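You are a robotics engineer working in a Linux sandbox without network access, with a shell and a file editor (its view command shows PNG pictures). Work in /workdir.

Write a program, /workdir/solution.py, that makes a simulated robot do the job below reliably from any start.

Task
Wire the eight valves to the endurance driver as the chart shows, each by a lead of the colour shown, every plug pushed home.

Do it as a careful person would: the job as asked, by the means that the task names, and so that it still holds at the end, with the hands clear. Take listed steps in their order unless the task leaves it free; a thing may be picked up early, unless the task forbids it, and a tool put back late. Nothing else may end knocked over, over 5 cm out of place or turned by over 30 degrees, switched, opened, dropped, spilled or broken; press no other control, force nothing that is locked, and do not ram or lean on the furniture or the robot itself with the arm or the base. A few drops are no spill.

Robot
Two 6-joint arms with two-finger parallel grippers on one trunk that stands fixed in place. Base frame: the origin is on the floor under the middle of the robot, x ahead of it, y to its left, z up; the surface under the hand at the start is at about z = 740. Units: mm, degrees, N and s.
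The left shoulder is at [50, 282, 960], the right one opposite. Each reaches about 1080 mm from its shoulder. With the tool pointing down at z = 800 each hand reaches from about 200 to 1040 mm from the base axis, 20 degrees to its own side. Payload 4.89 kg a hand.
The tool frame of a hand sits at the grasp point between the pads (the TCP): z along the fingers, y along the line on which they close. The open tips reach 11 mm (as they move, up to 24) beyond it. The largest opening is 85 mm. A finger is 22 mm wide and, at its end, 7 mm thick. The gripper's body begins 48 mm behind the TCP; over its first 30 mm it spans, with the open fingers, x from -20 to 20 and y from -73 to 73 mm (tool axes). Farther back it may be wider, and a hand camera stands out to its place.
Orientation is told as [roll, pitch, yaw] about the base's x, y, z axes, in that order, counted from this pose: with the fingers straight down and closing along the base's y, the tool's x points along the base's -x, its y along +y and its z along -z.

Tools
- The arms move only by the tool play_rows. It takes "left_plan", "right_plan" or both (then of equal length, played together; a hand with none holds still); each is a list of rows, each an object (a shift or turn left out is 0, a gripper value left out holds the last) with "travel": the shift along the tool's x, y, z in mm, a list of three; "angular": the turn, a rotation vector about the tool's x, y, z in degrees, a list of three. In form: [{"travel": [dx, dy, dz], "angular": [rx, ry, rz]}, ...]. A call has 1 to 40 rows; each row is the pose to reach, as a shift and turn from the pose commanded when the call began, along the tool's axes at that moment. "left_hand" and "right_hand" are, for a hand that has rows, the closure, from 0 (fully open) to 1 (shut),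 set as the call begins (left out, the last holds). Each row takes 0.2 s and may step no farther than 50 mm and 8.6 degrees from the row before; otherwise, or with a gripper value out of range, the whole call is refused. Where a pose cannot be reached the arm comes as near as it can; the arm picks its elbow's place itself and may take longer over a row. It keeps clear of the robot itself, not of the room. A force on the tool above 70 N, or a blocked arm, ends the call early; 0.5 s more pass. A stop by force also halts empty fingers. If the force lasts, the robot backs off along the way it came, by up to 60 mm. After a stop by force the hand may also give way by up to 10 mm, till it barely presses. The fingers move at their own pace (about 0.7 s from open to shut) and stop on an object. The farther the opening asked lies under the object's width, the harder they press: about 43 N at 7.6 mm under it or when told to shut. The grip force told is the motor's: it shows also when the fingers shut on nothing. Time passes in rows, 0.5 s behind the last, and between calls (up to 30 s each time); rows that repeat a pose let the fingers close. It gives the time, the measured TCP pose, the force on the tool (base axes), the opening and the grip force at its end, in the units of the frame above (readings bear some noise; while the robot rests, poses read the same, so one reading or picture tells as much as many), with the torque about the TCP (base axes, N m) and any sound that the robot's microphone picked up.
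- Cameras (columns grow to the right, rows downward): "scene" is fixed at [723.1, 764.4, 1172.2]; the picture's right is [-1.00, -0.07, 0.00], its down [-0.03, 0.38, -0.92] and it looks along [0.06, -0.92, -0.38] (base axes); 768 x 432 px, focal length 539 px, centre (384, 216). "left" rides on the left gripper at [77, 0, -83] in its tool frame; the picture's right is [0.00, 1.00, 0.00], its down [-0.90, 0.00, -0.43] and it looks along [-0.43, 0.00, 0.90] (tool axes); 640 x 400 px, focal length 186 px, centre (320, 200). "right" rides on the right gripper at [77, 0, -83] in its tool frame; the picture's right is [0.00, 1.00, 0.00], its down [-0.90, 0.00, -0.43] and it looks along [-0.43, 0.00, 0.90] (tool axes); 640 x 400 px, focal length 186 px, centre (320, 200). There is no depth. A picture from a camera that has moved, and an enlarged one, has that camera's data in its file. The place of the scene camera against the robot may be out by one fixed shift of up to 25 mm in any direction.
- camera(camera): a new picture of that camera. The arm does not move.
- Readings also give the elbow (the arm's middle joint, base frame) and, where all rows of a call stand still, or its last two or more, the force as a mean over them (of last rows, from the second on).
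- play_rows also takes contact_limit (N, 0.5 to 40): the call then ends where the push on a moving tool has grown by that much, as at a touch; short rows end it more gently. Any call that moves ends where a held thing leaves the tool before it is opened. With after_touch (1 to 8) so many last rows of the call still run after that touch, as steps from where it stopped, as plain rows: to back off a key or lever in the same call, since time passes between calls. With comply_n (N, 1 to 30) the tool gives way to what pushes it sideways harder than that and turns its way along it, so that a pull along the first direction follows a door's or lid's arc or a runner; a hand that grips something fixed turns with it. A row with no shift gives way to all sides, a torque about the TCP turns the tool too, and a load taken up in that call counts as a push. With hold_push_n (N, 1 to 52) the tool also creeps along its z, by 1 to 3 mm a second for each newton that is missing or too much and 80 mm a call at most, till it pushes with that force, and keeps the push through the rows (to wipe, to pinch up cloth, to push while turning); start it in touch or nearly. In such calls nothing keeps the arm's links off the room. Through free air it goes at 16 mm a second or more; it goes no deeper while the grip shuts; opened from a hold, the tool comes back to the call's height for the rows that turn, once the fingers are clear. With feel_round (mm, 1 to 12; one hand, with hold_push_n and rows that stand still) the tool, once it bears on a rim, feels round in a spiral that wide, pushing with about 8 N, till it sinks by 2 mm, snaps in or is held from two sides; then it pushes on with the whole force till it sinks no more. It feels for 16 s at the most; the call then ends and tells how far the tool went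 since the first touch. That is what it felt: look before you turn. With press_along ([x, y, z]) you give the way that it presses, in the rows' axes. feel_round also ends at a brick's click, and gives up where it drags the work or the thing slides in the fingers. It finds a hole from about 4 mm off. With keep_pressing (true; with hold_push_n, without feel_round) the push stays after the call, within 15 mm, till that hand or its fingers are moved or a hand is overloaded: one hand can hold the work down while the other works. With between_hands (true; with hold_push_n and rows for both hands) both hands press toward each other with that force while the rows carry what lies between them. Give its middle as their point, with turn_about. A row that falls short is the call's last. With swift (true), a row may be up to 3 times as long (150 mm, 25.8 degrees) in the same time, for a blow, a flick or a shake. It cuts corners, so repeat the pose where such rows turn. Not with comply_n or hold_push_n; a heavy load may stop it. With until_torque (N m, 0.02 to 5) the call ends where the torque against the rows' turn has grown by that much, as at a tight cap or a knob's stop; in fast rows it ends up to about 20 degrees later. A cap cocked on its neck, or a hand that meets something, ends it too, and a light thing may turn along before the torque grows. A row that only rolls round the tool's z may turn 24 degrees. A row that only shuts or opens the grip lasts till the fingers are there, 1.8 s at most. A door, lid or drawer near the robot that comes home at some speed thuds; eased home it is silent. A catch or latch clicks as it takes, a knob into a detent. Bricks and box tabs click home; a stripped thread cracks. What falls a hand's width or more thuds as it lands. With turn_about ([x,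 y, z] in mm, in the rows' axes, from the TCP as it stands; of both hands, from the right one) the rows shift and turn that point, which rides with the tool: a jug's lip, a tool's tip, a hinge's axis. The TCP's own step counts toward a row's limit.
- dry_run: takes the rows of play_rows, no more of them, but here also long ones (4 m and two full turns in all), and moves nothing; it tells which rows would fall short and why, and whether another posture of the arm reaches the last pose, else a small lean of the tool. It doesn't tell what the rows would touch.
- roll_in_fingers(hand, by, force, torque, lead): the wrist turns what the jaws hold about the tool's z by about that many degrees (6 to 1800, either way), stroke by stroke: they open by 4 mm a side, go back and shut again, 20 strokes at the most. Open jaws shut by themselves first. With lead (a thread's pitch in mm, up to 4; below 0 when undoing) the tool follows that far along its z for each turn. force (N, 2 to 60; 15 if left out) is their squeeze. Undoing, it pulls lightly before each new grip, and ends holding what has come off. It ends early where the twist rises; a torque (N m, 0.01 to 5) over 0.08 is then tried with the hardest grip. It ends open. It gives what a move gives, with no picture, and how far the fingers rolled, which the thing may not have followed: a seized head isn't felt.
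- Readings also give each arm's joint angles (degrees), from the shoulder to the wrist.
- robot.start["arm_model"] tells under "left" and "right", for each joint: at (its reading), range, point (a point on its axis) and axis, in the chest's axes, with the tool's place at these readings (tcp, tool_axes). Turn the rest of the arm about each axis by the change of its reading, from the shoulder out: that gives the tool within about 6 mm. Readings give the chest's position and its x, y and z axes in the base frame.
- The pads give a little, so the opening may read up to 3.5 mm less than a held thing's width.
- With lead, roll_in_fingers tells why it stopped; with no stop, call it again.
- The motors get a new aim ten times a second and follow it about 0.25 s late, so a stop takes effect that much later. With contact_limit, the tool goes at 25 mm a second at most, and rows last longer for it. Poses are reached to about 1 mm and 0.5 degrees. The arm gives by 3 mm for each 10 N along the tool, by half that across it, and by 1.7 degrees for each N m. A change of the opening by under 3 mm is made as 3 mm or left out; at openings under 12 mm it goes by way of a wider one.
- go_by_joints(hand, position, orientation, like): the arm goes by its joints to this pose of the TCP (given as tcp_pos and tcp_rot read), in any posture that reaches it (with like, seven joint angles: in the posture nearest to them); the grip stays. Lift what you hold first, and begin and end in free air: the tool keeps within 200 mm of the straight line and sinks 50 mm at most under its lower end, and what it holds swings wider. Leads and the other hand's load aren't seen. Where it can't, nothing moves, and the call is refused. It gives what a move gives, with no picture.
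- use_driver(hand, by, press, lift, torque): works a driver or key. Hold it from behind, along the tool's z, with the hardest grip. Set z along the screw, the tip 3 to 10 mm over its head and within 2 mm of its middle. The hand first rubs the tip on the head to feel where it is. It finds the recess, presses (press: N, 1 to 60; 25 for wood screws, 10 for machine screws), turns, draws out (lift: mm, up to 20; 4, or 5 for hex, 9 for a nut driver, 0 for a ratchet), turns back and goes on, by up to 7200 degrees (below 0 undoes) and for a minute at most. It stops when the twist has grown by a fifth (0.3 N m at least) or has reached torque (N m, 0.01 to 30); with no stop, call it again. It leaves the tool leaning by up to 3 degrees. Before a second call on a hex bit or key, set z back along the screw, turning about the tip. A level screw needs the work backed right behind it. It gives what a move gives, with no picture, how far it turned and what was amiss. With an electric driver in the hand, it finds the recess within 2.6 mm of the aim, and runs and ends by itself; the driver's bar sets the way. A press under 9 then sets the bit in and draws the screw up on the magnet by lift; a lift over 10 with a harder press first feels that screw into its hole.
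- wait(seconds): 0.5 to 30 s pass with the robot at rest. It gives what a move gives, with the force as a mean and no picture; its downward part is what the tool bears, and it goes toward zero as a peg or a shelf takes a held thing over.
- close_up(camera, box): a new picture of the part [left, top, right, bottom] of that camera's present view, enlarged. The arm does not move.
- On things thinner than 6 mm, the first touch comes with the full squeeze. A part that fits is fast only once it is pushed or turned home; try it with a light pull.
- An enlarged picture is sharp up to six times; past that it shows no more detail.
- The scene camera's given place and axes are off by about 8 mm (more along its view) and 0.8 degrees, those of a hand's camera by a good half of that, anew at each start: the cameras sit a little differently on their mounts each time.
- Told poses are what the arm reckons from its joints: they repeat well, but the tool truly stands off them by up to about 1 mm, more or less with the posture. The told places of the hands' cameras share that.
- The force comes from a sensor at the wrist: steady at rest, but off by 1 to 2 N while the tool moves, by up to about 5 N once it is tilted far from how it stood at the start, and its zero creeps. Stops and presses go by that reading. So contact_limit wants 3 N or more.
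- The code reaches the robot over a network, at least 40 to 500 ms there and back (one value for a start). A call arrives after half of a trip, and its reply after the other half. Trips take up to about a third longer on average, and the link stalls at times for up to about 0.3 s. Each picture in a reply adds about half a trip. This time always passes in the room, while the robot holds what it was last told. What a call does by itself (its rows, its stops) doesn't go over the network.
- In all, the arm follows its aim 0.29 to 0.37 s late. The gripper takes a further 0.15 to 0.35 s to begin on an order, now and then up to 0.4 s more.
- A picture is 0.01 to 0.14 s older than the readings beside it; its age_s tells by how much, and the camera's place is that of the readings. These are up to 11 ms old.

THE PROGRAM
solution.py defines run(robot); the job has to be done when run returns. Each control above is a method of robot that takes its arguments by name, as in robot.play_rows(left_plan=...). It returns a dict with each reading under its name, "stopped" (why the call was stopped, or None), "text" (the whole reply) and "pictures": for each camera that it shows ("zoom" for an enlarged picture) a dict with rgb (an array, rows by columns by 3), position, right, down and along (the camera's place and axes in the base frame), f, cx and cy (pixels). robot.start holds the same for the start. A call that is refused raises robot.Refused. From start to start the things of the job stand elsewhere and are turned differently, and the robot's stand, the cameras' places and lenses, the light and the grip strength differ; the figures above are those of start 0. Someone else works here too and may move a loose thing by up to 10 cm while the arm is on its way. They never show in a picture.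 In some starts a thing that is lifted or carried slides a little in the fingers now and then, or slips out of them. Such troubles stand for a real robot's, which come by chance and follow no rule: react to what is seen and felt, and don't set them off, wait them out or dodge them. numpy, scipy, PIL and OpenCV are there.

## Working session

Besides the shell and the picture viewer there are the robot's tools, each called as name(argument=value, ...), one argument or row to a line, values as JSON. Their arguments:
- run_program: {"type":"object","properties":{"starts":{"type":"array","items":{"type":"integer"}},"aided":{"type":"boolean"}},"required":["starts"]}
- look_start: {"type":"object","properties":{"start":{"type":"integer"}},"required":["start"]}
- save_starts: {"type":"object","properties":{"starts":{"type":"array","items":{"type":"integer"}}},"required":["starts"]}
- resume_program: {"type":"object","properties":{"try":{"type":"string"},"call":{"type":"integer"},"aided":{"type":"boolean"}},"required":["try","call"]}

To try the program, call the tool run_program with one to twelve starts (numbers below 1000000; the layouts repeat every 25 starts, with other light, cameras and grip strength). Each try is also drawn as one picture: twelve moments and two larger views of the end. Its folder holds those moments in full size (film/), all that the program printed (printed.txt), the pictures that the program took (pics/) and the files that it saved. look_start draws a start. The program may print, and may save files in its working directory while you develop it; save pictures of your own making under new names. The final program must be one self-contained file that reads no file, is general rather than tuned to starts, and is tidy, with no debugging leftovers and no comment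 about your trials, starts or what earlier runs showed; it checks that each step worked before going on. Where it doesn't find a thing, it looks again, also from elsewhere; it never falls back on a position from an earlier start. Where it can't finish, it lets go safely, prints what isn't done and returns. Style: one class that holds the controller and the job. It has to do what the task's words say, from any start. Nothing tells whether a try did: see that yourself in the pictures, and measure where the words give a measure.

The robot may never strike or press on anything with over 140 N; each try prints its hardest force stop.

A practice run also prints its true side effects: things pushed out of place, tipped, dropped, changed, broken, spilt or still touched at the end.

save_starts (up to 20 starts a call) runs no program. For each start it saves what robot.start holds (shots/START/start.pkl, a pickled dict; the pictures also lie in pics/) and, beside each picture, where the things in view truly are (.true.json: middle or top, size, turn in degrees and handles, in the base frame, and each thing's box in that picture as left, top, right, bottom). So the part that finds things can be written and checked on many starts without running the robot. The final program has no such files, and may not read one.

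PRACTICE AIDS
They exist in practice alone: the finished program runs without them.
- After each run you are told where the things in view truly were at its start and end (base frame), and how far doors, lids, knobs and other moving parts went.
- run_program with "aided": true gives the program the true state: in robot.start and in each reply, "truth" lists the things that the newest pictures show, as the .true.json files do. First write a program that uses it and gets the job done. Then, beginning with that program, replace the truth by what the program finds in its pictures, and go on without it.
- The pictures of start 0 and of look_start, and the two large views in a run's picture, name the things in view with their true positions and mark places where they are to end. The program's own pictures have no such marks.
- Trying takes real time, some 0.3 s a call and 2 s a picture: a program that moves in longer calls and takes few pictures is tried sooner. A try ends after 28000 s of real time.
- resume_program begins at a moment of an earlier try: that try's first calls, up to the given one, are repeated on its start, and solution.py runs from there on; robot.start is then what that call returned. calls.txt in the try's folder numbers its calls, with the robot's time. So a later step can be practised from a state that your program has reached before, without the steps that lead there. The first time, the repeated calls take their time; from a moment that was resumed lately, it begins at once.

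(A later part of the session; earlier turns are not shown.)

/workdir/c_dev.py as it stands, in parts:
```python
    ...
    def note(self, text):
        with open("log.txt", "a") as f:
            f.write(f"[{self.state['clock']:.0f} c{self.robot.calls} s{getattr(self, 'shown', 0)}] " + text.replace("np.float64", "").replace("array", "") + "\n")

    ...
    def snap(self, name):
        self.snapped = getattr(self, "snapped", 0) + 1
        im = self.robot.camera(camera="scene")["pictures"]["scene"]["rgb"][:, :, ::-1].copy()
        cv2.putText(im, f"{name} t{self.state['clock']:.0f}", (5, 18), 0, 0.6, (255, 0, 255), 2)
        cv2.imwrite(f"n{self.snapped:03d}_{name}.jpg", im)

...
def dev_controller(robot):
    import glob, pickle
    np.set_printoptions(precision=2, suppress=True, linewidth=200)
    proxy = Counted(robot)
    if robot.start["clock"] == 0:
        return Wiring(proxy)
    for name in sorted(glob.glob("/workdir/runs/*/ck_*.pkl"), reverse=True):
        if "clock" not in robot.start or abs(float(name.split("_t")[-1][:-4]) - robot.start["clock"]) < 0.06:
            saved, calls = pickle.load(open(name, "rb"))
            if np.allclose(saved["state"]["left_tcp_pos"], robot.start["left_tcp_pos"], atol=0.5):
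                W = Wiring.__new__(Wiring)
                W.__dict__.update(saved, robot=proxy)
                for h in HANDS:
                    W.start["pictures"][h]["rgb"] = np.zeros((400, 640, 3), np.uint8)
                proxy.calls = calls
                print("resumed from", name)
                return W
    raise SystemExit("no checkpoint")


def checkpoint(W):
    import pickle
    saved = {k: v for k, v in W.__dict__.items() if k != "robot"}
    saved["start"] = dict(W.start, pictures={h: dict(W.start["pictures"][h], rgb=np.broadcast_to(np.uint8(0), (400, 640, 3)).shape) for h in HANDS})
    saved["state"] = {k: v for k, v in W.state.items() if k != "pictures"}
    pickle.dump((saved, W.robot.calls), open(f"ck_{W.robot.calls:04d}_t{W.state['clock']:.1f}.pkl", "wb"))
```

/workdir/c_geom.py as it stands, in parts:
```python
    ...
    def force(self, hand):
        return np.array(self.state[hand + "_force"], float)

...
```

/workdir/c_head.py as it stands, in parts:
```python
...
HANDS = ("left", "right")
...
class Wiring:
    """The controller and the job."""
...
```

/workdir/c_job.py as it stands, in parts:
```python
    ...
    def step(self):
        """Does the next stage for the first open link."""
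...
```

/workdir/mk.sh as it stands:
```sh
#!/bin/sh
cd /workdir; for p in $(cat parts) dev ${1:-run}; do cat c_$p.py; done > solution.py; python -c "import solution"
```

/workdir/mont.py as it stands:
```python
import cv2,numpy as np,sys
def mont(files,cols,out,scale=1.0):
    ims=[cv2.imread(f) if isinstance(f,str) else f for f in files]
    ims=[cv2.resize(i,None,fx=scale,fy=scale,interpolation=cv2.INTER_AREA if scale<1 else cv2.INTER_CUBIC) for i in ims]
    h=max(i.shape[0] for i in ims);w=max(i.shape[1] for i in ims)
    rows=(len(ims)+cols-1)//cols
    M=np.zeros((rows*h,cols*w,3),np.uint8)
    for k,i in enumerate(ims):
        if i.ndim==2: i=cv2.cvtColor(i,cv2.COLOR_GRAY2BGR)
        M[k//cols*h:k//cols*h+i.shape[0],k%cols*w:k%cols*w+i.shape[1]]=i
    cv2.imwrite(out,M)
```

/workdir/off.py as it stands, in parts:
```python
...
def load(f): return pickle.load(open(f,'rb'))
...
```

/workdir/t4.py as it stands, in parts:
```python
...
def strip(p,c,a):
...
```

View /workdir/v/a.jpg

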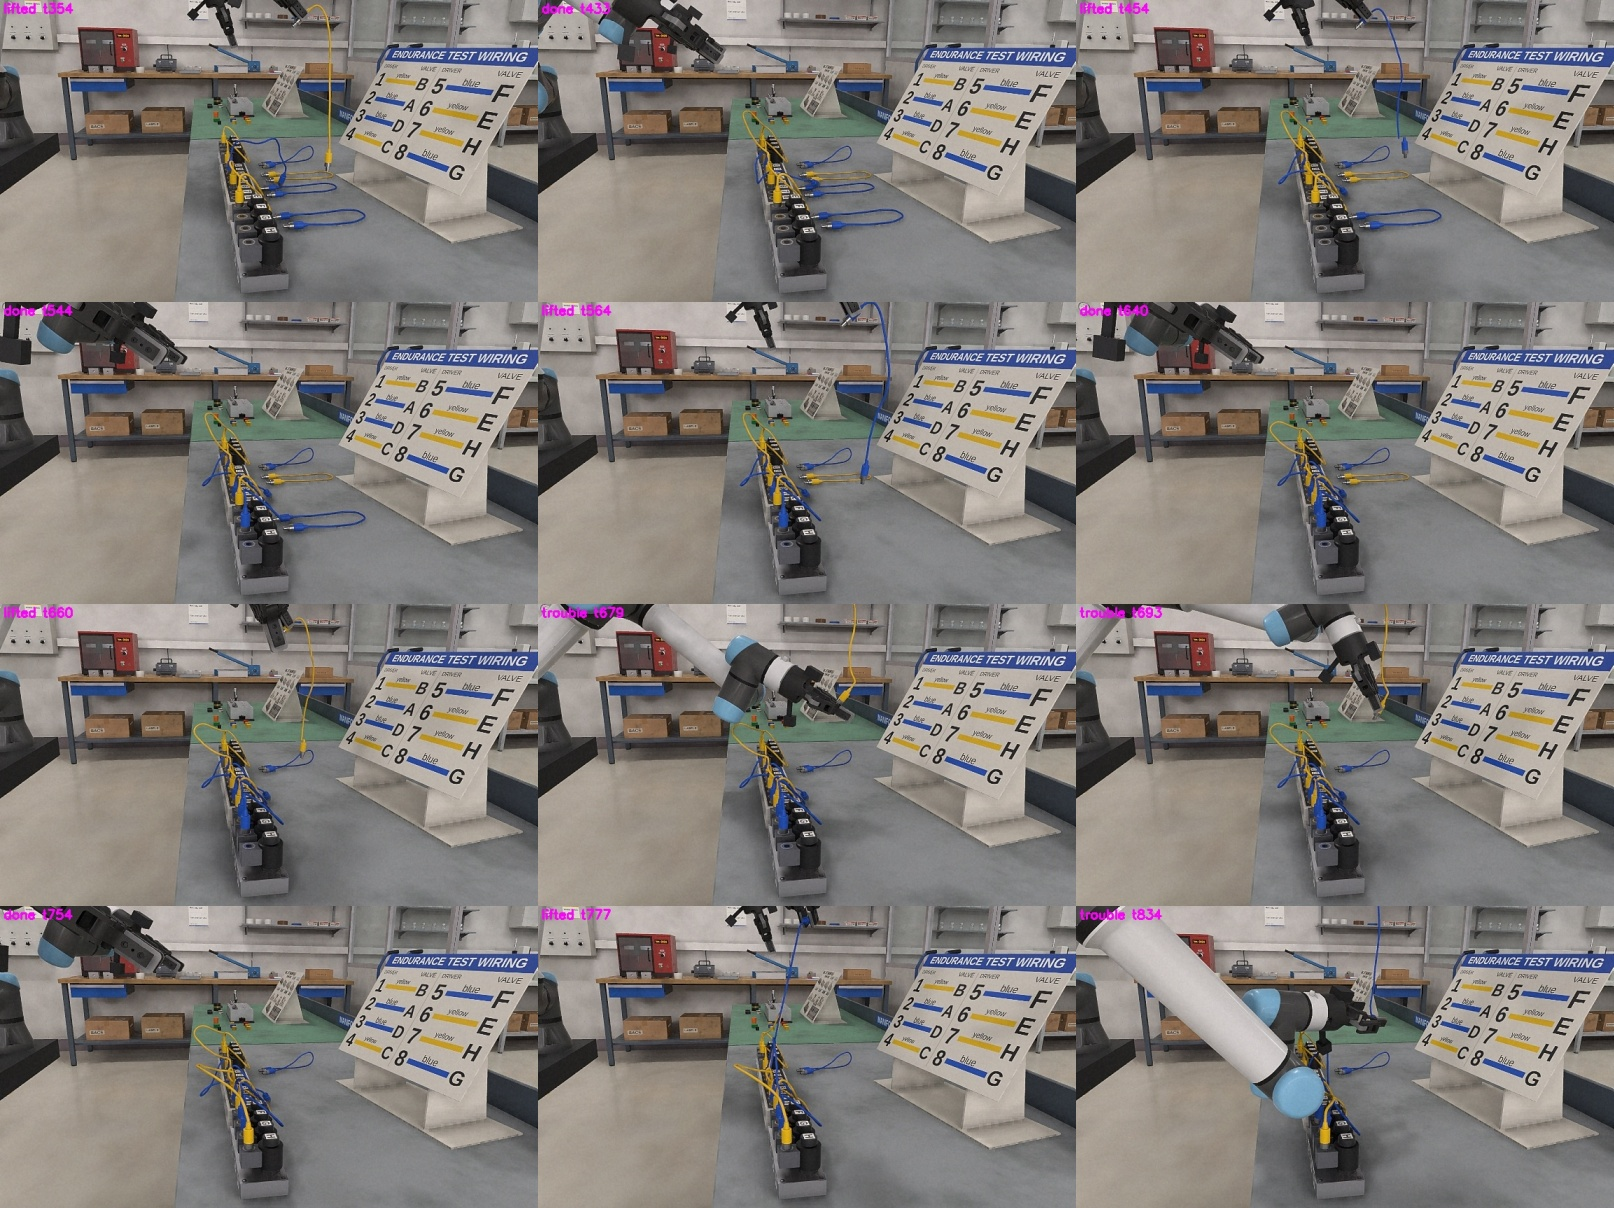

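View /workdir/v/b.jpg

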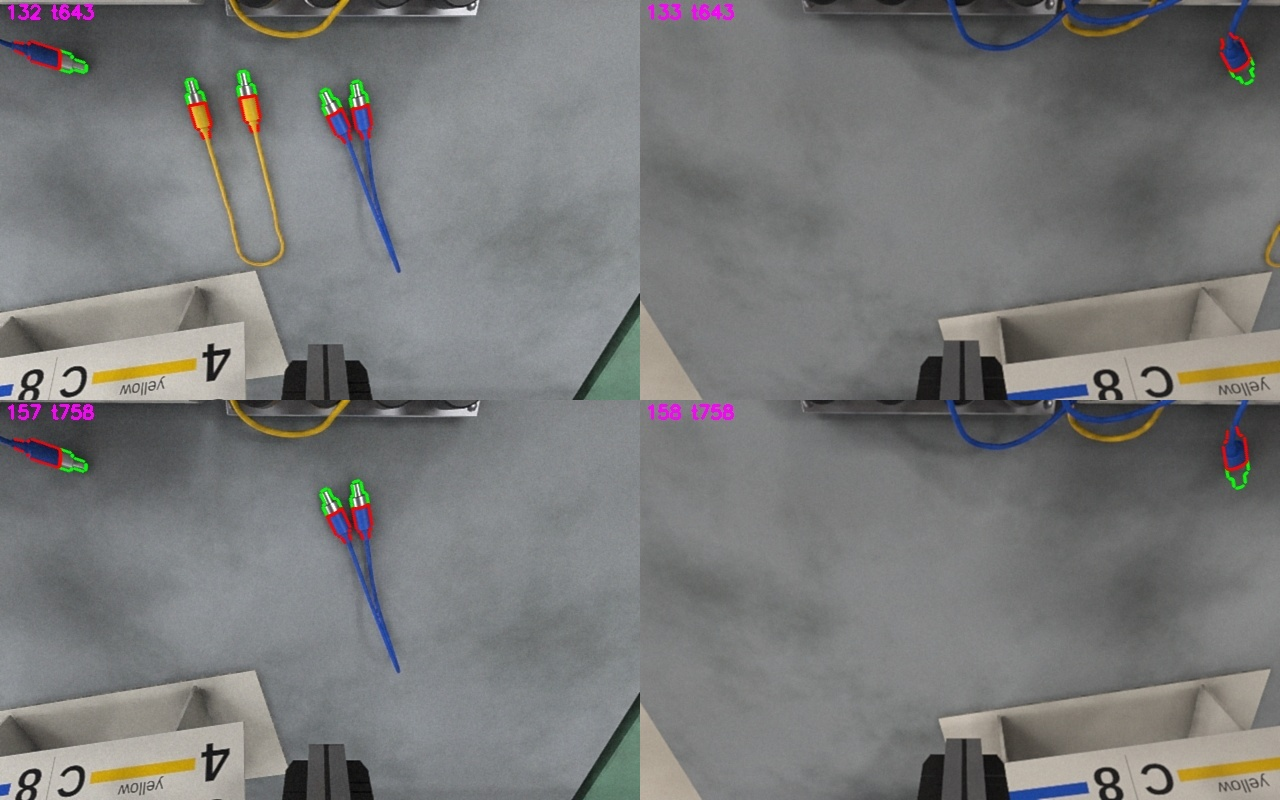

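```bash
cd /workdir && python -c "
from mont import mont
import glob,cv2
d='runs/012_start3/'
f=sorted(glob.glob(d+'n*.jpg'))
mont([cv2.imread(x)[120:400,200:520] for x in f[:8]],4,'v/a.jpg',1.25)
"; awk '{t=substr($1,2)+0; if (t>=70 && t<=335) print}' runs/012_start3/log.txt | grep -vE "hanging" | cut -c1-170; sed -n 68,90p runs/012_start3/calls.txt | cut -c1-200
```

```text
[93 c61 s21] held right blue [ 5.54  0.27 13.18] [-0.89 -0.   -0.45] tip [32.92  0.35 27.05] s0.95 f0.99 width 14.0
[93 c61 s21] STEP (6, 3, 'blue') held ['left', 'right'] ready ['left', 'right'] plugged []
[96 c63 s22] held left blue [ 2.32 -1.09 13.77] [-0.82  0.   -0.57] tip [27.53 -1.19 31.29] s0.83 f0.96 width 13.7
[96 c64 s23] held right blue [ 5.64  0.27 13.08] [-0.9  -0.   -0.44] tip [33.14  0.37 26.73] s0.96 f0.99 width 14.0
[102 c68 s25] held left blue [ 2.36 -1.06 13.74] [-0.82  0.   -0.57] tip [27.61 -1.16 31.21] s0.86 f0.92 width 13.7
[107 c70 s25] push 3 0 0 3: off [-0.36 -0.13  6.5 ] F [-0.3  0.2  8.3] False
[108 c71 s25] push 3 0 0 -3: off [-0.16 -0.13  1.4 ] F [0.2 0.3 9.4] True
[110 c72 s25] relaxed left: off [ 0.14 -0.13  1.2 ] F [ 0.7 -0.3  0.8]
[116 c75 s25] STEP (6, 3, 'blue') held ['right'] ready ['right'] plugged [3]
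[120 c79 s27] held right blue [ 5.57  0.33 13.09] [-0.89  0.   -0.45] tip [32.98  0.28 26.93] s0.91 f0.96 width 14.0
[125 c81 s27] push 6 0 0 3: off [0.35 0.5  6.2 ] F [ 0.2 -0.5  6.6] False
[127 c82 s27] push 6 0 0 -3: off [0.25 0.2  4.1 ] F [-0.4 -0.4 14.8] False
[128 c83 s27] push 6 0 0 -7: off [ 0.25  0.2  -0.3 ] F [ 0.4 -0.7 15.2] True
[129 c84 s27] relaxed right: off [ 0.55  0.3  -0.2 ] F [1.2 0.1 3.4]
[136 c88 s27] STEP (9, 12, 'yellow') held [] ready [] plugged [3, 6]
[139 c91 s29] survey left cost 5.1 along 0 at [913.28 356.46 746.41] hd -21 pitch 0 room [26.33 32.52] open 26.0 yellow [913.28 356.46 746.41] [ 0.93 -0.36  0.  ] tip [88
[144 c93 s30] hover left cost 5.0 along 0 at [912.73 357.14 747.24] hd -21 pitch 0 room [26.13 32.52] open 26.0 yellow [912.73 357.14 747.24] [ 0.93 -0.36 -0.02] tip [884
[149 c96 s30] down [-0.13 -0.34 -0.44] None
[151 c97 s30] width 13.7
[156 c99 s30] STEP (9, 12, 'yellow') held ['left'] ready [] plugged [3, 6]
[172 c109 s35] held right yellow [ 2.66  0.35 13.91] [-0.81  0.   -0.59] tip [27.51  0.31 31.95] s0.90 f1.00 width 14.8
[172 c109 s35] STEP (9, 12, 'yellow') held ['left', 'right'] ready ['right'] plugged [3, 6]
[188 c120 s40] held left yellow [ 2.67 -1.1  14.07] [-0.83  0.01 -0.56] tip [28.06 -1.37 31.33] s0.88 f0.95 width 14.8
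[188 c120 s40] STEP (9, 12, 'yellow') held ['right', 'left'] ready ['right', 'left'] plugged [3, 6]
[192 c122 s41] held left yellow [ 2.61 -1.09 14.14] [-0.83  0.01 -0.56] tip [28.05 -1.31 31.32] s0.91 f0.97 width 14.8
[192 c123 s42] held right yellow [ 2.56  0.35 14.05] [-0.81  0.   -0.58] tip [27.49  0.29 31.96] s0.86 f0.97 width 14.8
[198 c127 s44] held right yellow [ 2.74  0.33 13.74] [-0.81  0.   -0.59] tip [27.59  0.25 31.76] s0.96 f0.91 width 14.8
[203 c129 s44] push 12 0 0 3: off [-0.23 -0.06  5.85] F [ 0.1 -0.6  7.3] False
[204 c130 s44] push 12 0 0 -3: off [-0.53  0.34  3.95] F [-0.9 -1.  15.2] False
[205 c131 s44] push 12 0 0 -7: off [-0.53  0.14 -0.25] F [-0.5 -0.9 14.7] True
[207 c132 s44] relaxed right: off [-0.33  0.24 -0.15] F [ 0.5 -0.5  2.9]
[213 c135 s44] STEP (9, 12, 'yellow') held ['left'] ready ['left'] plugged [3, 6, 12]
[217 c139 s46] held left yellow [ 2.64 -1.03 14.09] [-0.83  0.   -0.56] tip [28.01 -1.07 31.37] s0.92 f0.87 width 14.8
[222 c141 s46] push 9 0 0 3: off [-0.43 -0.15  5.93] F [-0.9  0.6  6.4] False
[223 c142 s46] push 9 0 0 -3: off [-0.43 -0.25  4.43] F [-3.6  2.2 13.8] False
[224 c143 s46] push 9 0 0 -7: off [-0.53 -0.15 -0.07] F [-3.4  1.9 13.6] True
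[226 c144 s46] relaxed left: off [-0.33 -0.25  0.03] F [ 0.2 -0.1  0.7]
[232 c148 s46] STEP (4, 1, 'yellow') held [] ready [] plugged [3, 6, 9, 12]
[235 c151 s48] survey right cost 5.9 along 0 at [ 895.68 -177.23  746.88] hd -2 pitch 0 room [32.52 18.91] open 26.0 yellow [ 895.68 -177.23  746.88] [ 1.   -0.04  0.02] 
[240 c153 s49] hover right cost 5.8 along 0 at [ 894.72 -176.68  747.87] hd -2 pitch 0 room [32.52 19.56] open 26.0 yellow [ 894.72 -176.68  747.87] [ 1.   -0.03 -0.01] t
[246 c156 s49] down [-0.22  0.38 -0.34] None
[247 c157 s49] width 14.0
[253 c159 s49] STEP (4, 1, 'yellow') held ['right'] ready [] plugged [3, 6, 9, 12]
[269 c170 s54] held left yellow [ 0.13 -0.85 12.15] [-0.83  0.02 -0.55] tip [25.73 -1.43 29.08] s0.83 f0.94 width 14.8
[269 c170 s54] STEP (4, 1, 'yellow') held ['right', 'left'] ready ['left'] plugged [3, 6, 9, 12]
[286 c182 s59] held right yellow [ 2.99  0.24 13.66] [-0.81 -0.   -0.58] tip [28.01  0.35 31.46] s0.86 f0.99 width 14.4
[286 c182 s59] STEP (4, 1, 'yellow') held ['left', 'right'] ready ['left', 'right'] plugged [3, 6, 9, 12]
[290 c184 s60] held left yellow [ 0.05 -1.11 12.17] [-0.83  0.   -0.56] tip [25.55 -1.18 29.26] s0.88 f0.96 width 14.8
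[290 c185 s61] held right yellow [ 3.28  0.26 13.28] [-0.81 -0.   -0.58] tip [28.29  0.39 31.08] s0.94 f0.96 width 14.4
[296 c189 s63] held left yellow [ 0.1  -1.09 12.13] [-0.83  0.   -0.55] tip [25.65 -1.16 29.15] s0.90 f0.88 width 14.8
[301 c191 s63] push 1 0 0 3: off [0.1  0.01 6.44] F [-0.2  0.4  7.1] False
[303 c192 s63] push 1 0 0 -3: off [-0.2   0.11  4.54] F [-0.6 -0.1 15.5] False
[304 c193 s63] push 1 0 0 -7: off [0.   0.01 0.54] F [-0.6  0.3 15.6] True
[306 c194 s63] relaxed left: off [0.4  0.11 0.54] F [ 0.7 -0.1  0.5]
[312 c197 s63] STEP (4, 1, 'yellow') held ['right'] ready ['right'] plugged [1, 3, 6, 9, 12]
[316 c201 s65] held right yellow [ 3.32  0.28 13.22] [-0.81 -0.01 -0.58] tip [28.33  0.44 31.01] s0.89 f0.94 width 14.4
[321 c203 s65] push 4 0 0 3: off [0.06 0.02 6.09] F [-0.7 -0.6  6.6] False
[322 c204 s65] push 4 0 0 -3: off [-0.14 -0.08  4.29] F [-1.3 -1.3 14.3] False
[323 c205 s65] push 4 0 0 -7: off [ 0.16 -0.08  0.09] F [-0.4 -0.9 13.1] True
[325 c206 s65] relaxed right: off [0.46 0.02 0.19] F [0.3 0.5 1. ]
[331 c210 s65] STEP (11, 14, 'blue') held [] ready [] plugged [1, 3, 4, 6, 9, 12]
[335 c213 s67] survey right cost 6.6 along 0 at [847.26 -14.73 746.27] hd 0 pitch 0 room [32.52 25.25] open 26.0 yellow [847.26 -14.73 746.27] [0.99 0.01 0.12] tip [816.7
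68 102.9 s close_up
69 105.6 s play_rows
70 107.3 s play_rows
71 108.5 s play_rows
72 109.8 s play_rows
73 111.4 s play_rows
74 114.0 s play_rows
75 116.3 s play_rows
76 118.2 s play_rows
77 120.3 s play_rows
78 120.6 s close_up
79 120.8 s close_up
80 123.6 s play_rows
81 125.2 s play_rows
82 126.6 s play_rows
83 127.8 s play_rows
84 129.3 s play_rows
85 130.8 s play_rows
86 133.5 s play_rows
87 135.7 s play_rows
88 135.9 s camera
89 138.7 s play_rows
90 138.9 s close_up
```

View /workdir/v/a.jpg

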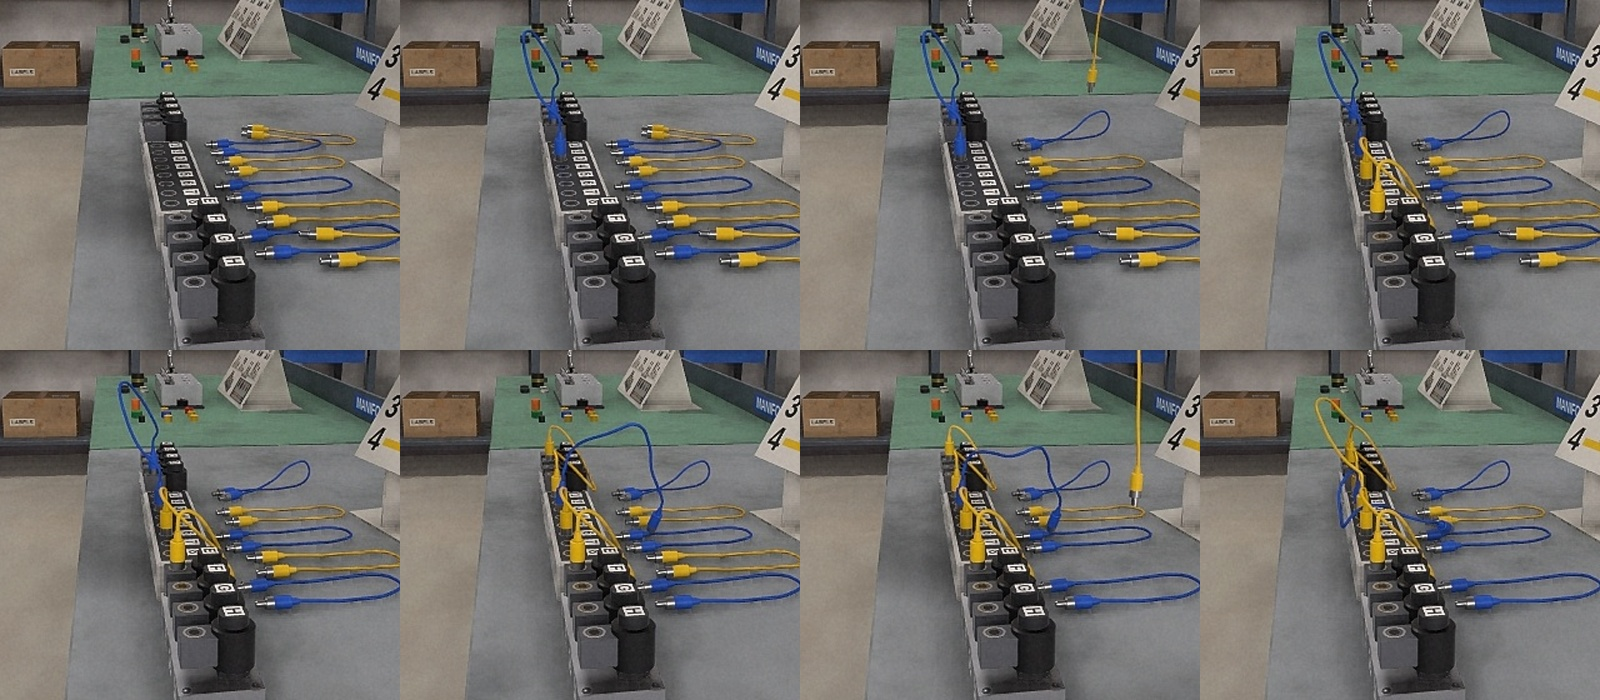

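```bash
cd /workdir && awk '{t=substr($1,2)+0; if (t>=600 && t<=660) print}' runs/012_start6/log.txt | cut -c1-230; sed -n 410,432p runs/012_start6/calls.txt | tr '\n' ';'; echo; awk '{t=substr($1,2)+0; if (t>=360 && t<=420) print}' runs/012_start5/log.txt | cut -c1-170; ls runs/012_start3/ | grep -vE "^(s|n)[0-9]" | tr '\n' ' '; python -c "
from mont import mont
d='runs/012_start6/'
mont([d+'s139.jpg',d+'s140.jpg',d+'s141.jpg',d+'s142.jpg',d+'s143.jpg',d+'s144.jpg'],2,'v/a.jpg',0.9)
"
```

```text
[604 c410 s138] STEP (5, 0, 'blue') held [] ready [] plugged [1, 2, 3, 4, 6, 7, 8, 9, 11, 12, 13, 14]
[606 c413 s140] survey right cost 16.4 along 0 at [764.5   31.97 747.78] hd 27 pitch -10 room [32.52 32.52] open 26.0 yellow [764.5   31.97 747.78] [0.89 0.45 0.06] tip [737.12  18.17 746.05] s0.72 f0.25
[611 c415 s141] TROUBLE the lead is no longer there
[618 c420 s141] TROUBLE the arm does not reach its goal
[624 c425 s141] TROUBLE the arm does not reach its goal
[626 c427 s141] STEP (5, 0, 'blue') held [] ready [] plugged [1, 2, 3, 4, 6, 7, 8, 9, 11, 12, 13, 14]
[629 c430 s143] survey left cost 42.4 along -7 at [872.44  79.12 745.27] hd -4 pitch 0 room [18.45  8.2 ] open 21.9 blue [879.42  78.62 745.27] [ 0.98 -0.07  0.19] tip [849.38  80.76 739.31] s0.98 f0.77
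[633 c432 s144] hover left cost 44.9 along -7 at [869.2   80.43 747.75] hd -8 pitch 0 room [20.09  7.74] open 22.0 blue [876.13  79.45 747.75] [ 0.99 -0.14 -0.02] tip [845.74  83.72 748.45] s1.00 f0.68
[638 c435 s144] down [ 1.18 -0.05  0.82] None
[639 c436 s144] width 14.0
[644 c438 s144] STEP (5, 0, 'blue') held ['left'] ready [] plugged [1, 2, 3, 4, 6, 7, 8, 9, 11, 12, 13, 14]
[650 c441 s145] hanging blue [885.86 -13.39 977.8 ] [0.09 0.01 1.  ] tip [883.2  -13.62 947.22] s1.00 f0.85
[652 c443 s146] hanging blue [904.43  -5.41 977.25] [ 0.04 -0.01  1.  ] tip [903.34  -5.24 946.58] s0.92 f0.83
[652 c444 s147] hanging blue [884.5   -1.27 976.09] [ 0.09 -0.03  1.  ] tip [881.78  -0.46 945.52] s1.00 f0.92
[652 c445 s148] hanging blue [898.78 -23.31 978.06] [0.04 0.05 1.  ] tip [897.44 -24.75 947.42] s0.92 f0.87
[660 c447 s149] hanging blue [893.51  -8.17 976.45] [ 0.06 -0.    1.  ] tip [891.75  -8.12 945.8 ] s0.95 f0.94
[660 c448 s150] hanging blue [893.47  -8.2  976.34] [0.06 0.   1.  ] tip [891.61  -8.2  945.7 ] s0.96 f0.94
[660 c449 s151] hanging blue [893.48  -8.19 976.34] [0.06 0.   1.  ] tip [891.6   -8.21 945.7 ] s0.96 f0.94
410 603.6 s camera;411 606.4 s play_rows;412 606.5 s close_up;413 607.2 s close_up;414 611.1 s play_rows;415 611.2 s close_up;416 611.8 s camera;417 614.0 s wait;418 615.9 s play_rows;419 617.0 s play_rows;420 618.0 s play_rows;421 618.1 s camera;422 620.3 s wait;423 621.5 s play_rows;424 622.6 s play_rows;425 623.7 s play_rows;426 623.9 s camera;427 626.0 s wait;428 628.8 s play_rows;429 629.1 s close_up;430 629.7 s close_up;431 632.9 s play_rows;432 633.0 s close_up;
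[360 c221 s71] down [-0.21 -0.9  -0.03] None
[362 c222 s71] width 14.1
[367 c224 s71] STEP (11, 14, 'blue') held ['left'] ready [] plugged [1, 3, 4, 6, 9, 12]
[375 c227 s72] hanging blue [886.26  43.55 962.76] [ 0.11 -0.13  0.99] tip [883.    47.56 932.5 ] s1.00 f0.89
[378 c229 s73] hanging blue [864.03  14.29 961.09] [ 0.15 -0.05  0.99] tip [859.38  15.9  930.79] s1.00 f0.95
[378 c230 s74] hanging None
[378 c231 s75] hanging blue [936.92   6.35 957.6 ] [0.12 0.02 0.99] tip [933.15   5.63 927.14] s0.88 f0.51
[378 c232 s76] hanging None
[378 c233 s77] hanging blue [ 952.12    5.84 1011.57] [ 0.24 -0.11  0.96] tip [944.74   9.25 981.97] s0.78 f0.48
[390 c235 s78] hanging None
[390 c236 s79] hanging blue [935.95   6.55 958.44] [0.05 0.   1.  ] tip [934.53   6.51 927.77] s0.89 f0.61
[390 c237 s80] hanging blue [933.91   6.21 958.48] [0.05 0.   1.  ] tip [932.29   6.18 927.83] s0.94 f0.54
[390 c238 s81] hanging blue [932.51   5.92 958.63] [0.04 0.   1.  ] tip [931.16   5.82 927.96] s0.94 f0.49
[397 c241 s82] held right blue [ 24.45  -0.53 -19.34] [-0.82  0.04 -0.57] tip [49.65 -1.85 -1.85] s0.56 f0.71 width 2.3
[397 c241 s82] TROUBLE the plug sits badly in the fingers
[401 c243 s82] STEP (11, 14, 'blue') held ['left', 'right'] ready [] plugged [1, 3, 4, 6, 9, 12]
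[405 c246 s83] hanging blue [893.83  -2.02 961.15] [0.07 0.01 1.  ] tip [891.62  -2.36 930.53] s1.00 f0.96
[407 c248 s84] hanging blue [891.52  -3.07 961.29] [0.05 0.   1.  ] tip [890.02  -3.18 930.63] s0.95 f0.86
[407 c249 s85] hanging blue [891.44  -3.03 961.4 ] [0.05 0.   1.  ] tip [889.92  -3.12 930.74] s0.96 f0.87
[407 c250 s86] hanging blue [891.57  -2.97 961.34] [0.05 0.01 1.  ] tip [889.88  -3.13 930.69] s0.95 f0.87
[413 c253 s87] held right blue [ 2.72  0.18 15.  ] [-0.82 -0.01 -0.57] tip [27.89  0.37 32.58] s0.85 f1.00 width 14.5
[413 c253 s87] STEP (11, 14, 'blue') held ['left', 'right'] ready ['right'] plugged [1, 3, 4, 6, 9, 12]
calls.txt ck_0021_t21.8.pkl ck_0032_t43.1.pkl ck_0046_t68.7.pkl ck_0061_t92.8.pkl ck_0075_t116.3.pkl ck_0088_t135.7.pkl ck_0099_t156.2.pkl ck_0109_t171.8.pkl ck_0120_t188.2.pkl ck_0135_t212.9.pkl ck_0148_t232.1.pkl ck_0159_t252.7.pkl ck_0170_t269.2.pkl ck_0182_t286.2.pkl ck_0197_t311.9.pkl ck_0210_t331.1.pkl ck_0221_t353.6.pkl ck_0235_t372.6.pkl ck_0246_t389.0.pkl ck_0261_t413.8.pkl ck_0274_t433.2.pkl ck_0285_t453.5.pkl ck_0299_t476.5.pkl ck_0314_t499.6.pkl ck_0329_t525.0.pkl ck_0342_t543.7.pkl ck_0353_t563.6.pkl ck_0363_t578.5.pkl ck_0374_t595.2.pkl ck_0389_t620.5.pkl ck_0402_t639.9.pkl ck_0413_t659.6.pkl ck_0423_t674.1.pkl ck_0426_t681.8.pkl ck_0439_t697.3.pkl ck_0449_t708.6.pkl ck_0464_t734.3.pkl ck_0477_t754.2.pkl ck_0489_t776.9.pkl ck_0504_t803.4.pkl ck_0522_t836.2.pkl ck_0532_t850.8.pkl ck_0542_t863.5.pkl ck_0552_t876.6.pkl ck_0562_t889.9.pkl ck_0572_t904.3.pkl ck_0582_t917.0.pkl ck_0592_t930.7.pkl ck_0602_t944.2.pkl film film.png log.txt pics printed.txt solution.py 
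```

View /workdir/v/a.jpg

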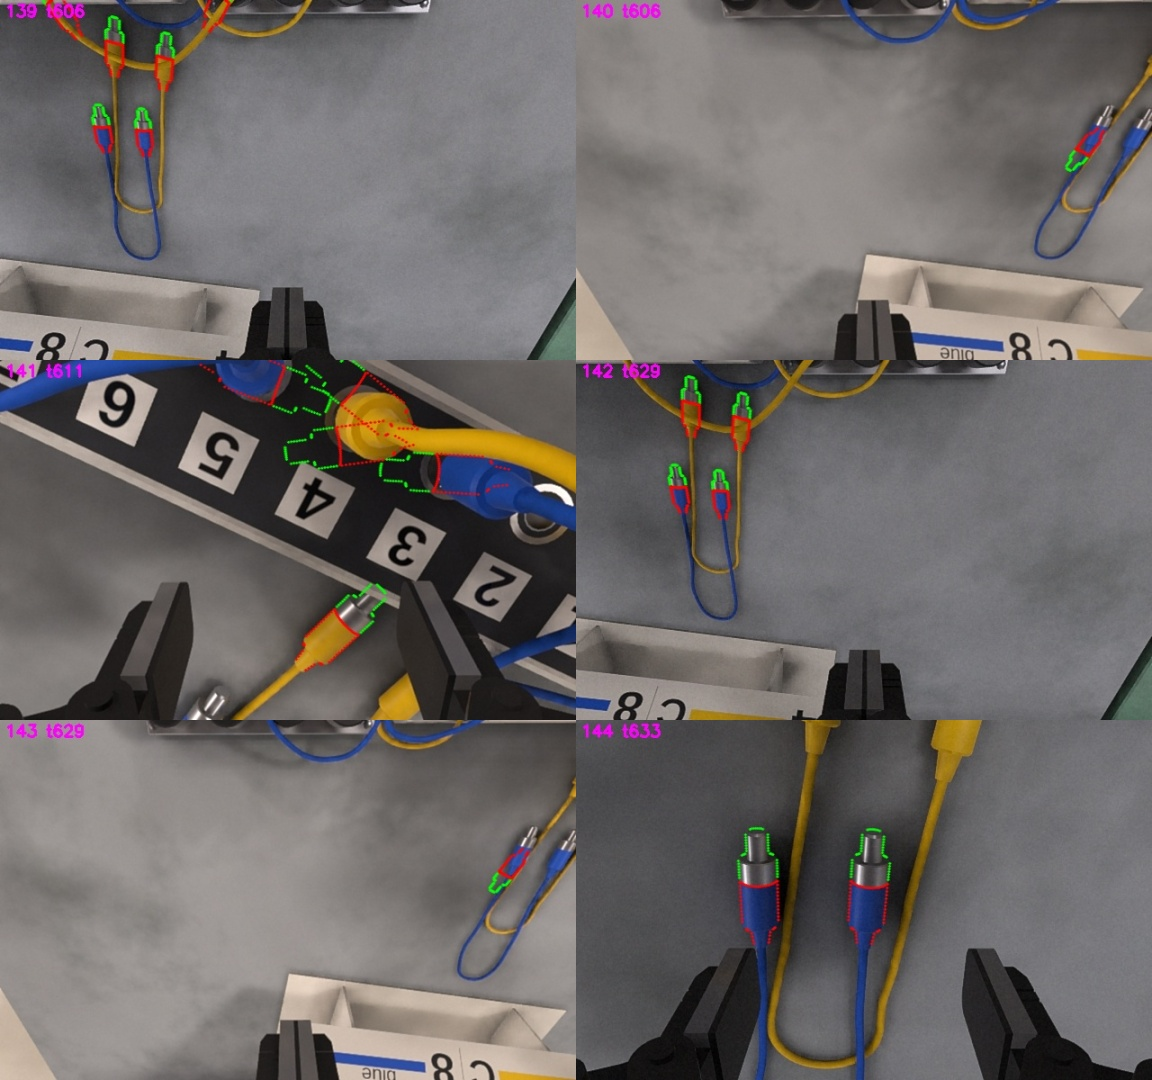

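```bash
cd /workdir && python -c "
from mont import mont
d='runs/012_start5/'
mont([d+'s0%d.jpg'%k for k in (73,74,75,76,77,79)],3,'v/a.jpg',0.8)
"
cat > c_exp.py <<'EOF'


def run(robot):
    W = dev_controller(robot)
    play = W.play
    def spy(poses, openings=None, **options):
        n = len(next(iter(poses.values())))
        ok = True
        for k in range(0, n, 4):
            ok = play({h: t[k:k + 4] for h, t in poses.items()}, openings, **options)
            if n > 3:
                W.snap("mv")
            W.note(f"F {W.force('left')} {W.force('right')} " + W.state["text"].split("\n")[0][:0] + str([l for l in W.state["text"].split("\n") if "sound" in l or "hear" in l]))
        return ok
    W.play = spy
    W.step()
    W.step()
    print(W.state["text"])
EOF
./mk.sh exp
```

```text
(no output)
```

View /workdir/v/a.jpg

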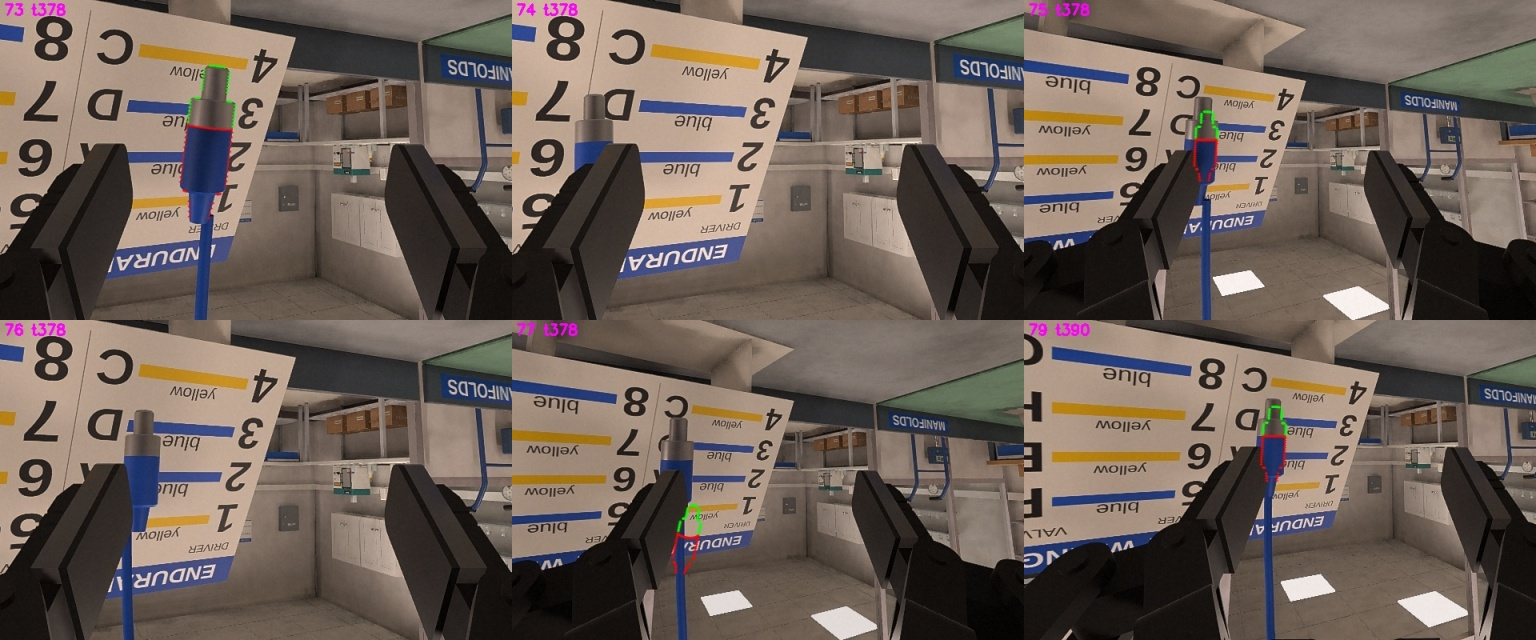

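resume_program(
  try="012_start3",
  call=182,
)

```text
start 3: the program crashed; ended at 287 s after 0 calls; force stops 0; side effects: wr yellow7 a is still touched; wr yellow7 b is still touched; picture: runs/013_start3/film.png
truly, at the start (base frame, mm): yellow test lead middle [1002.0, 302.0, 744.0]; yellow plug middle [908.0, 360.0, 747.0], turned -111.0 degrees; yellow plug middle [899.0, 317.0, 747.0], turned -115.0 degrees; blue test lead middle [932.0, 257.0, 744.0]; blue plug middle [826.0, 271.0, 747.0], turned -84.0 degrees; blue plug middle [828.0, 223.0, 747.0], turned -85.0 degrees; blue test lead middle [919.0, 63.0, 743.0]; blue plug middle [811.0, 69.0, 747.0], turned -80.0 degrees; blue plug middle [819.0, 22.0, 747.0], turned -80.0 degrees; yellow test lead middle [938.0, 164.0, 743.0]; yellow plug middle [830.0, 175.0, 747.0], turned -83.0 degrees; yellow plug middle [836.0, 127.0, 747.0], turned -83.0 degrees; blue test lead middle [919.0, -112.0, 743.0]; blue plug middle [807.0, -103.0, 747.0], turned -81.0 degrees; blue plug middle [824.0, -149.0, 747.0], turned -89.0 degrees; yellow test lead middle [948.0, -33.0, 743.0]
truly, at the end (base frame, mm): yellow test lead middle [741.0, -112.0, 819.0]; yellow plug middle [710.0, -38.0, 807.0], turned 102.0 degrees; yellow plug middle [710.0, -176.0, 821.0], turned 16.0 degrees; blue test lead middle [937.0, 304.0, 757.0]; blue plug middle [839.0, 279.0, 747.0], turned -69.0 degrees; blue plug middle [843.0, 256.0, 747.0], turned -148.0 degrees; blue test lead middle [919.0, 63.0, 743.0]; blue plug middle [811.0, 69.0, 747.0], turned -81.0 degrees; blue plug middle [819.0, 22.0, 747.0], turned -80.0 degrees; yellow test lead middle [938.0, 164.0, 743.0]; yellow plug middle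 [830.0, 175.0, 747.0], turned -83.0 degrees; yellow plug middle [836.0, 127.0, 747.0], turned -83.0 degrees; blue test lead middle [919.0, -112.0, 743.0]; blue plug middle [807.0, -103.0, 747.0], turned -81.0 degrees; blue plug middle [824.0, -149.0, 747.0], turned -89.0 degrees; yellow test lead middle [948.0, -33.0, 743.0]
no checkpoint
```

```bash
cd /workdir && python - <<'EOF'
s=open('c_dev.py').read()
a=s.index('    for name in sorted(glob.glob("/workdir/runs/*/ck_')
b=s.index('def checkpoint')
s=s[:a]+'''    name = glob.glob("/workdir/runs/" + open("/workdir/resume.txt").read().strip() + "*.pkl")[0]
    saved, calls = pickle.load(open(name, "rb"))
    W = Wiring(proxy) if False else Wiring.__new__(Wiring)
    W.__dict__.update(saved, robot=proxy)
    for h in HANDS:
        W.start["pictures"][h]["rgb"] = np.zeros((400, 640, 3), np.uint8)
    proxy.calls = calls
    print("resumed from", name, np.subtract(saved["state"]["left_tcp_pos"], robot.start.get("left_tcp_pos", 0)))
    return W


'''+s[b:]
s=s.replace('if robot.start["clock"] == 0:','if robot.start.get("clock", 1) == 0:')
open('c_dev.py','w').write(s)
EOF
echo 012_start3/ck_0182 > resume.txt; ./mk.sh exp
```

```text
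(no output)
```

resume_program(
  try="012_start3",
  call=182,
)

```text
start 3: the program ran to its end; ended at 352 s after 69 calls; force stops 0; side effects: none; picture: runs/014_start3/film.png
truly, at the start (base frame, mm): yellow test lead middle [1002.0, 302.0, 744.0]; yellow plug middle [908.0, 360.0, 747.0], turned -111.0 degrees; yellow plug middle [899.0, 317.0, 747.0], turned -115.0 degrees; blue test lead middle [932.0, 257.0, 744.0]; blue plug middle [826.0, 271.0, 747.0], turned -84.0 degrees; blue plug middle [828.0, 223.0, 747.0], turned -85.0 degrees; blue test lead middle [919.0, 63.0, 743.0]; blue plug middle [811.0, 69.0, 747.0], turned -80.0 degrees; blue plug middle [819.0, 22.0, 747.0], turned -80.0 degrees; yellow test lead middle [938.0, 164.0, 743.0]; yellow plug middle [830.0, 175.0, 747.0], turned -83.0 degrees; yellow plug middle [836.0, 127.0, 747.0], turned -83.0 degrees; blue test lead middle [919.0, -112.0, 743.0]; blue plug middle [807.0, -103.0, 747.0], turned -81.0 degrees; blue plug middle [824.0, -149.0, 747.0], turned -89.0 degrees; yellow test lead middle [948.0, -33.0, 743.0]
truly, at the end (base frame, mm): yellow test lead middle [741.0, -112.0, 819.0]; yellow plug middle [710.0, -38.0, 807.0], turned 102.0 degrees; yellow plug middle [710.0, -176.0, 821.0], turned 16.0 degrees; blue test lead middle [937.0, 304.0, 757.0]; blue plug middle [839.0, 279.0, 747.0], turned -69.0 degrees; blue plug middle [843.0, 256.0, 747.0], turned -148.0 degrees; blue test lead middle [919.0, 63.0, 743.0]; blue plug middle [811.0, 69.0, 747.0], turned -81.0 degrees; blue plug middle [819.0, 22.0, 747.0], turned -80.0 degrees; yellow test lead middle [938.0, 164.0, 743.0]; yellow plug middle [830.0, 175.0, 747.0], turned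 -83.0 degrees; yellow plug middle [836.0, 127.0, 747.0], turned -83.0 degrees; blue test lead middle [919.0, -112.0, 743.0]; blue plug middle [807.0, -103.0, 747.0], turned -81.0 degrees; blue plug middle [824.0, -149.0, 747.0], turned -89.0 degrees; yellow test lead middle [948.0, -33.0, 743.0]
resumed from /workdir/runs/012_start3/ck_0182_t286.2.pkl [-0.1  0.2  0.4]
clock: 351.0
left_tcp_pos: [584.8, 407.9, 1080.1]
left_tcp_rot: [0.1, -56.7, -0.3]
left_force: [-0.4, 0.3, -0.5]
left_moment: [0.01, -0.04, 0.04]
left_width: 23.2
left_finger_force: 0.1
left_joint angles: [-22.5, -9.2, 0.0, 138.5, 183.9, 71.2, -13.0]
left_elbow: [0.0, 387.1, 1379.9]
right_tcp_pos: [590.6, -29.1, 1073.1]
right_tcp_rot: [-0.4, -54.6, 15.4]
right_force: [2.2, -0.9, 0.4]
right_moment: [0.1, 0.23, 0.11]
right_width: 22.9
right_finger_force: 0.2
right_joint angles: [28.9, 12.9, 0.0, 115.2, 181.9, 101.3, 7.9]
right_elbow: [140.2, -368.0, 1374.2]
right joints allow a turn about the tool's z of: [160.0, -180.0]
chest position: [-0.0, 0.0, 960.0]
chest axes: [[1.0, -0.0001, 0.0], [0.0001, 1.0, 0.0], [0.0, 0.0, 1.0]]
```

```bash
cd /workdir && grep -vE "^$" runs/014_start3/log.txt | cut -c1-150 | awk '{print}' | grep -vE "held" | awk '{ if ($0 ~ /push|STEP|relax|\[.+\]$/) print }' | grep -vE "\[\]$" ; python - <<'EOF'
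import re
for l in open('/workdir/runs/014_start3/log.txt'):
    m=re.match(r'\[(\d+) c(\d+).*\] F \[(.*?)\] \[(.*?)\]',l)
    if m:
        import numpy as np
        a=np.array(m[3].split(),float);b=np.array(m[4].split(),float)
        if max(np.linalg.norm(a),np.linalg.norm(b))>4: print(l[:90].strip())
EOF
ls runs/014_start3/n*.jpg | wc -l; python -c "
from mont import mont
import glob,cv2
d='runs/014_start3/'
f=sorted(glob.glob(d+'n*.jpg'))
def lab(x):
    i=cv2.imread(x); o=i[40:340,130:530].copy(); o[:22,:120]=i[:22,:120]; return o
mont([lab(x) for x in f[3:23]],5,'v/a.jpg',0.9)
"
```

```text
[310 c210 s63] push 1 0 0 3: off [-0.36  0.2   6.05] F [-0.4  0.9  7.6] False
[312 c211 s63] push 1 0 0 -3: off [-0.36  0.1   4.15] F [-1.   0.5 15.4] False
[313 c212 s63] F [-0.6  0.6 17.7] [ 1.9 -1.2  0.6] ['heard: snap']
[313 c212 s63] push 1 0 0 -7: off [-0.46 -0.1   0.45] F [-0.1  0.5 17.3] True
[315 c213 s63] relaxed left: off [-0.06 -0.1   0.55] F [1.  0.3 0.3]
[336 c236 s65] push 4 0 0 3: off [0.2  0.13 6.2 ] F [ 0.  -1.2  6.2] False
[338 c237 s65] push 4 0 0 -3: off [0.   0.03 4.3 ] F [-0.4 -1.7 14.7] False
[339 c238 s65] F [-0.4  0.1 -0.9] [ 1.4 -2.5 14.2] ['heard: snap']
[339 c238 s65] push 4 0 0 -7: off [ 0.1  -0.17 -0.  ] F [-0.6 -1.3 13.6] True
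[341 c239 s65] relaxed right: off [ 0.4  -0.07  0.1 ] F [0.6 0.2 1.1]
[310 c210 s63] F [-0.9  1.   8. ] [ 1.9 -1.3  0.7] []
[312 c211 s63] F [-1.5  0.6 15.8] [ 1.9 -1.1  0.4] []
[313 c212 s63] F [-0.6  0.6 17.7] [ 1.9 -1.2  0.6] ['heard: snap']
[336 c236 s65] F [-0.4  0.1 -0.8] [ 2.  -2.4  6.8] []
[338 c237 s65] F [-0.5 -0.1 -0.8] [ 1.6 -2.9 15.3] []
[339 c238 s65] F [-0.4  0.1 -0.9] [ 1.4 -2.5 14.2] ['heard: snap']
28
```

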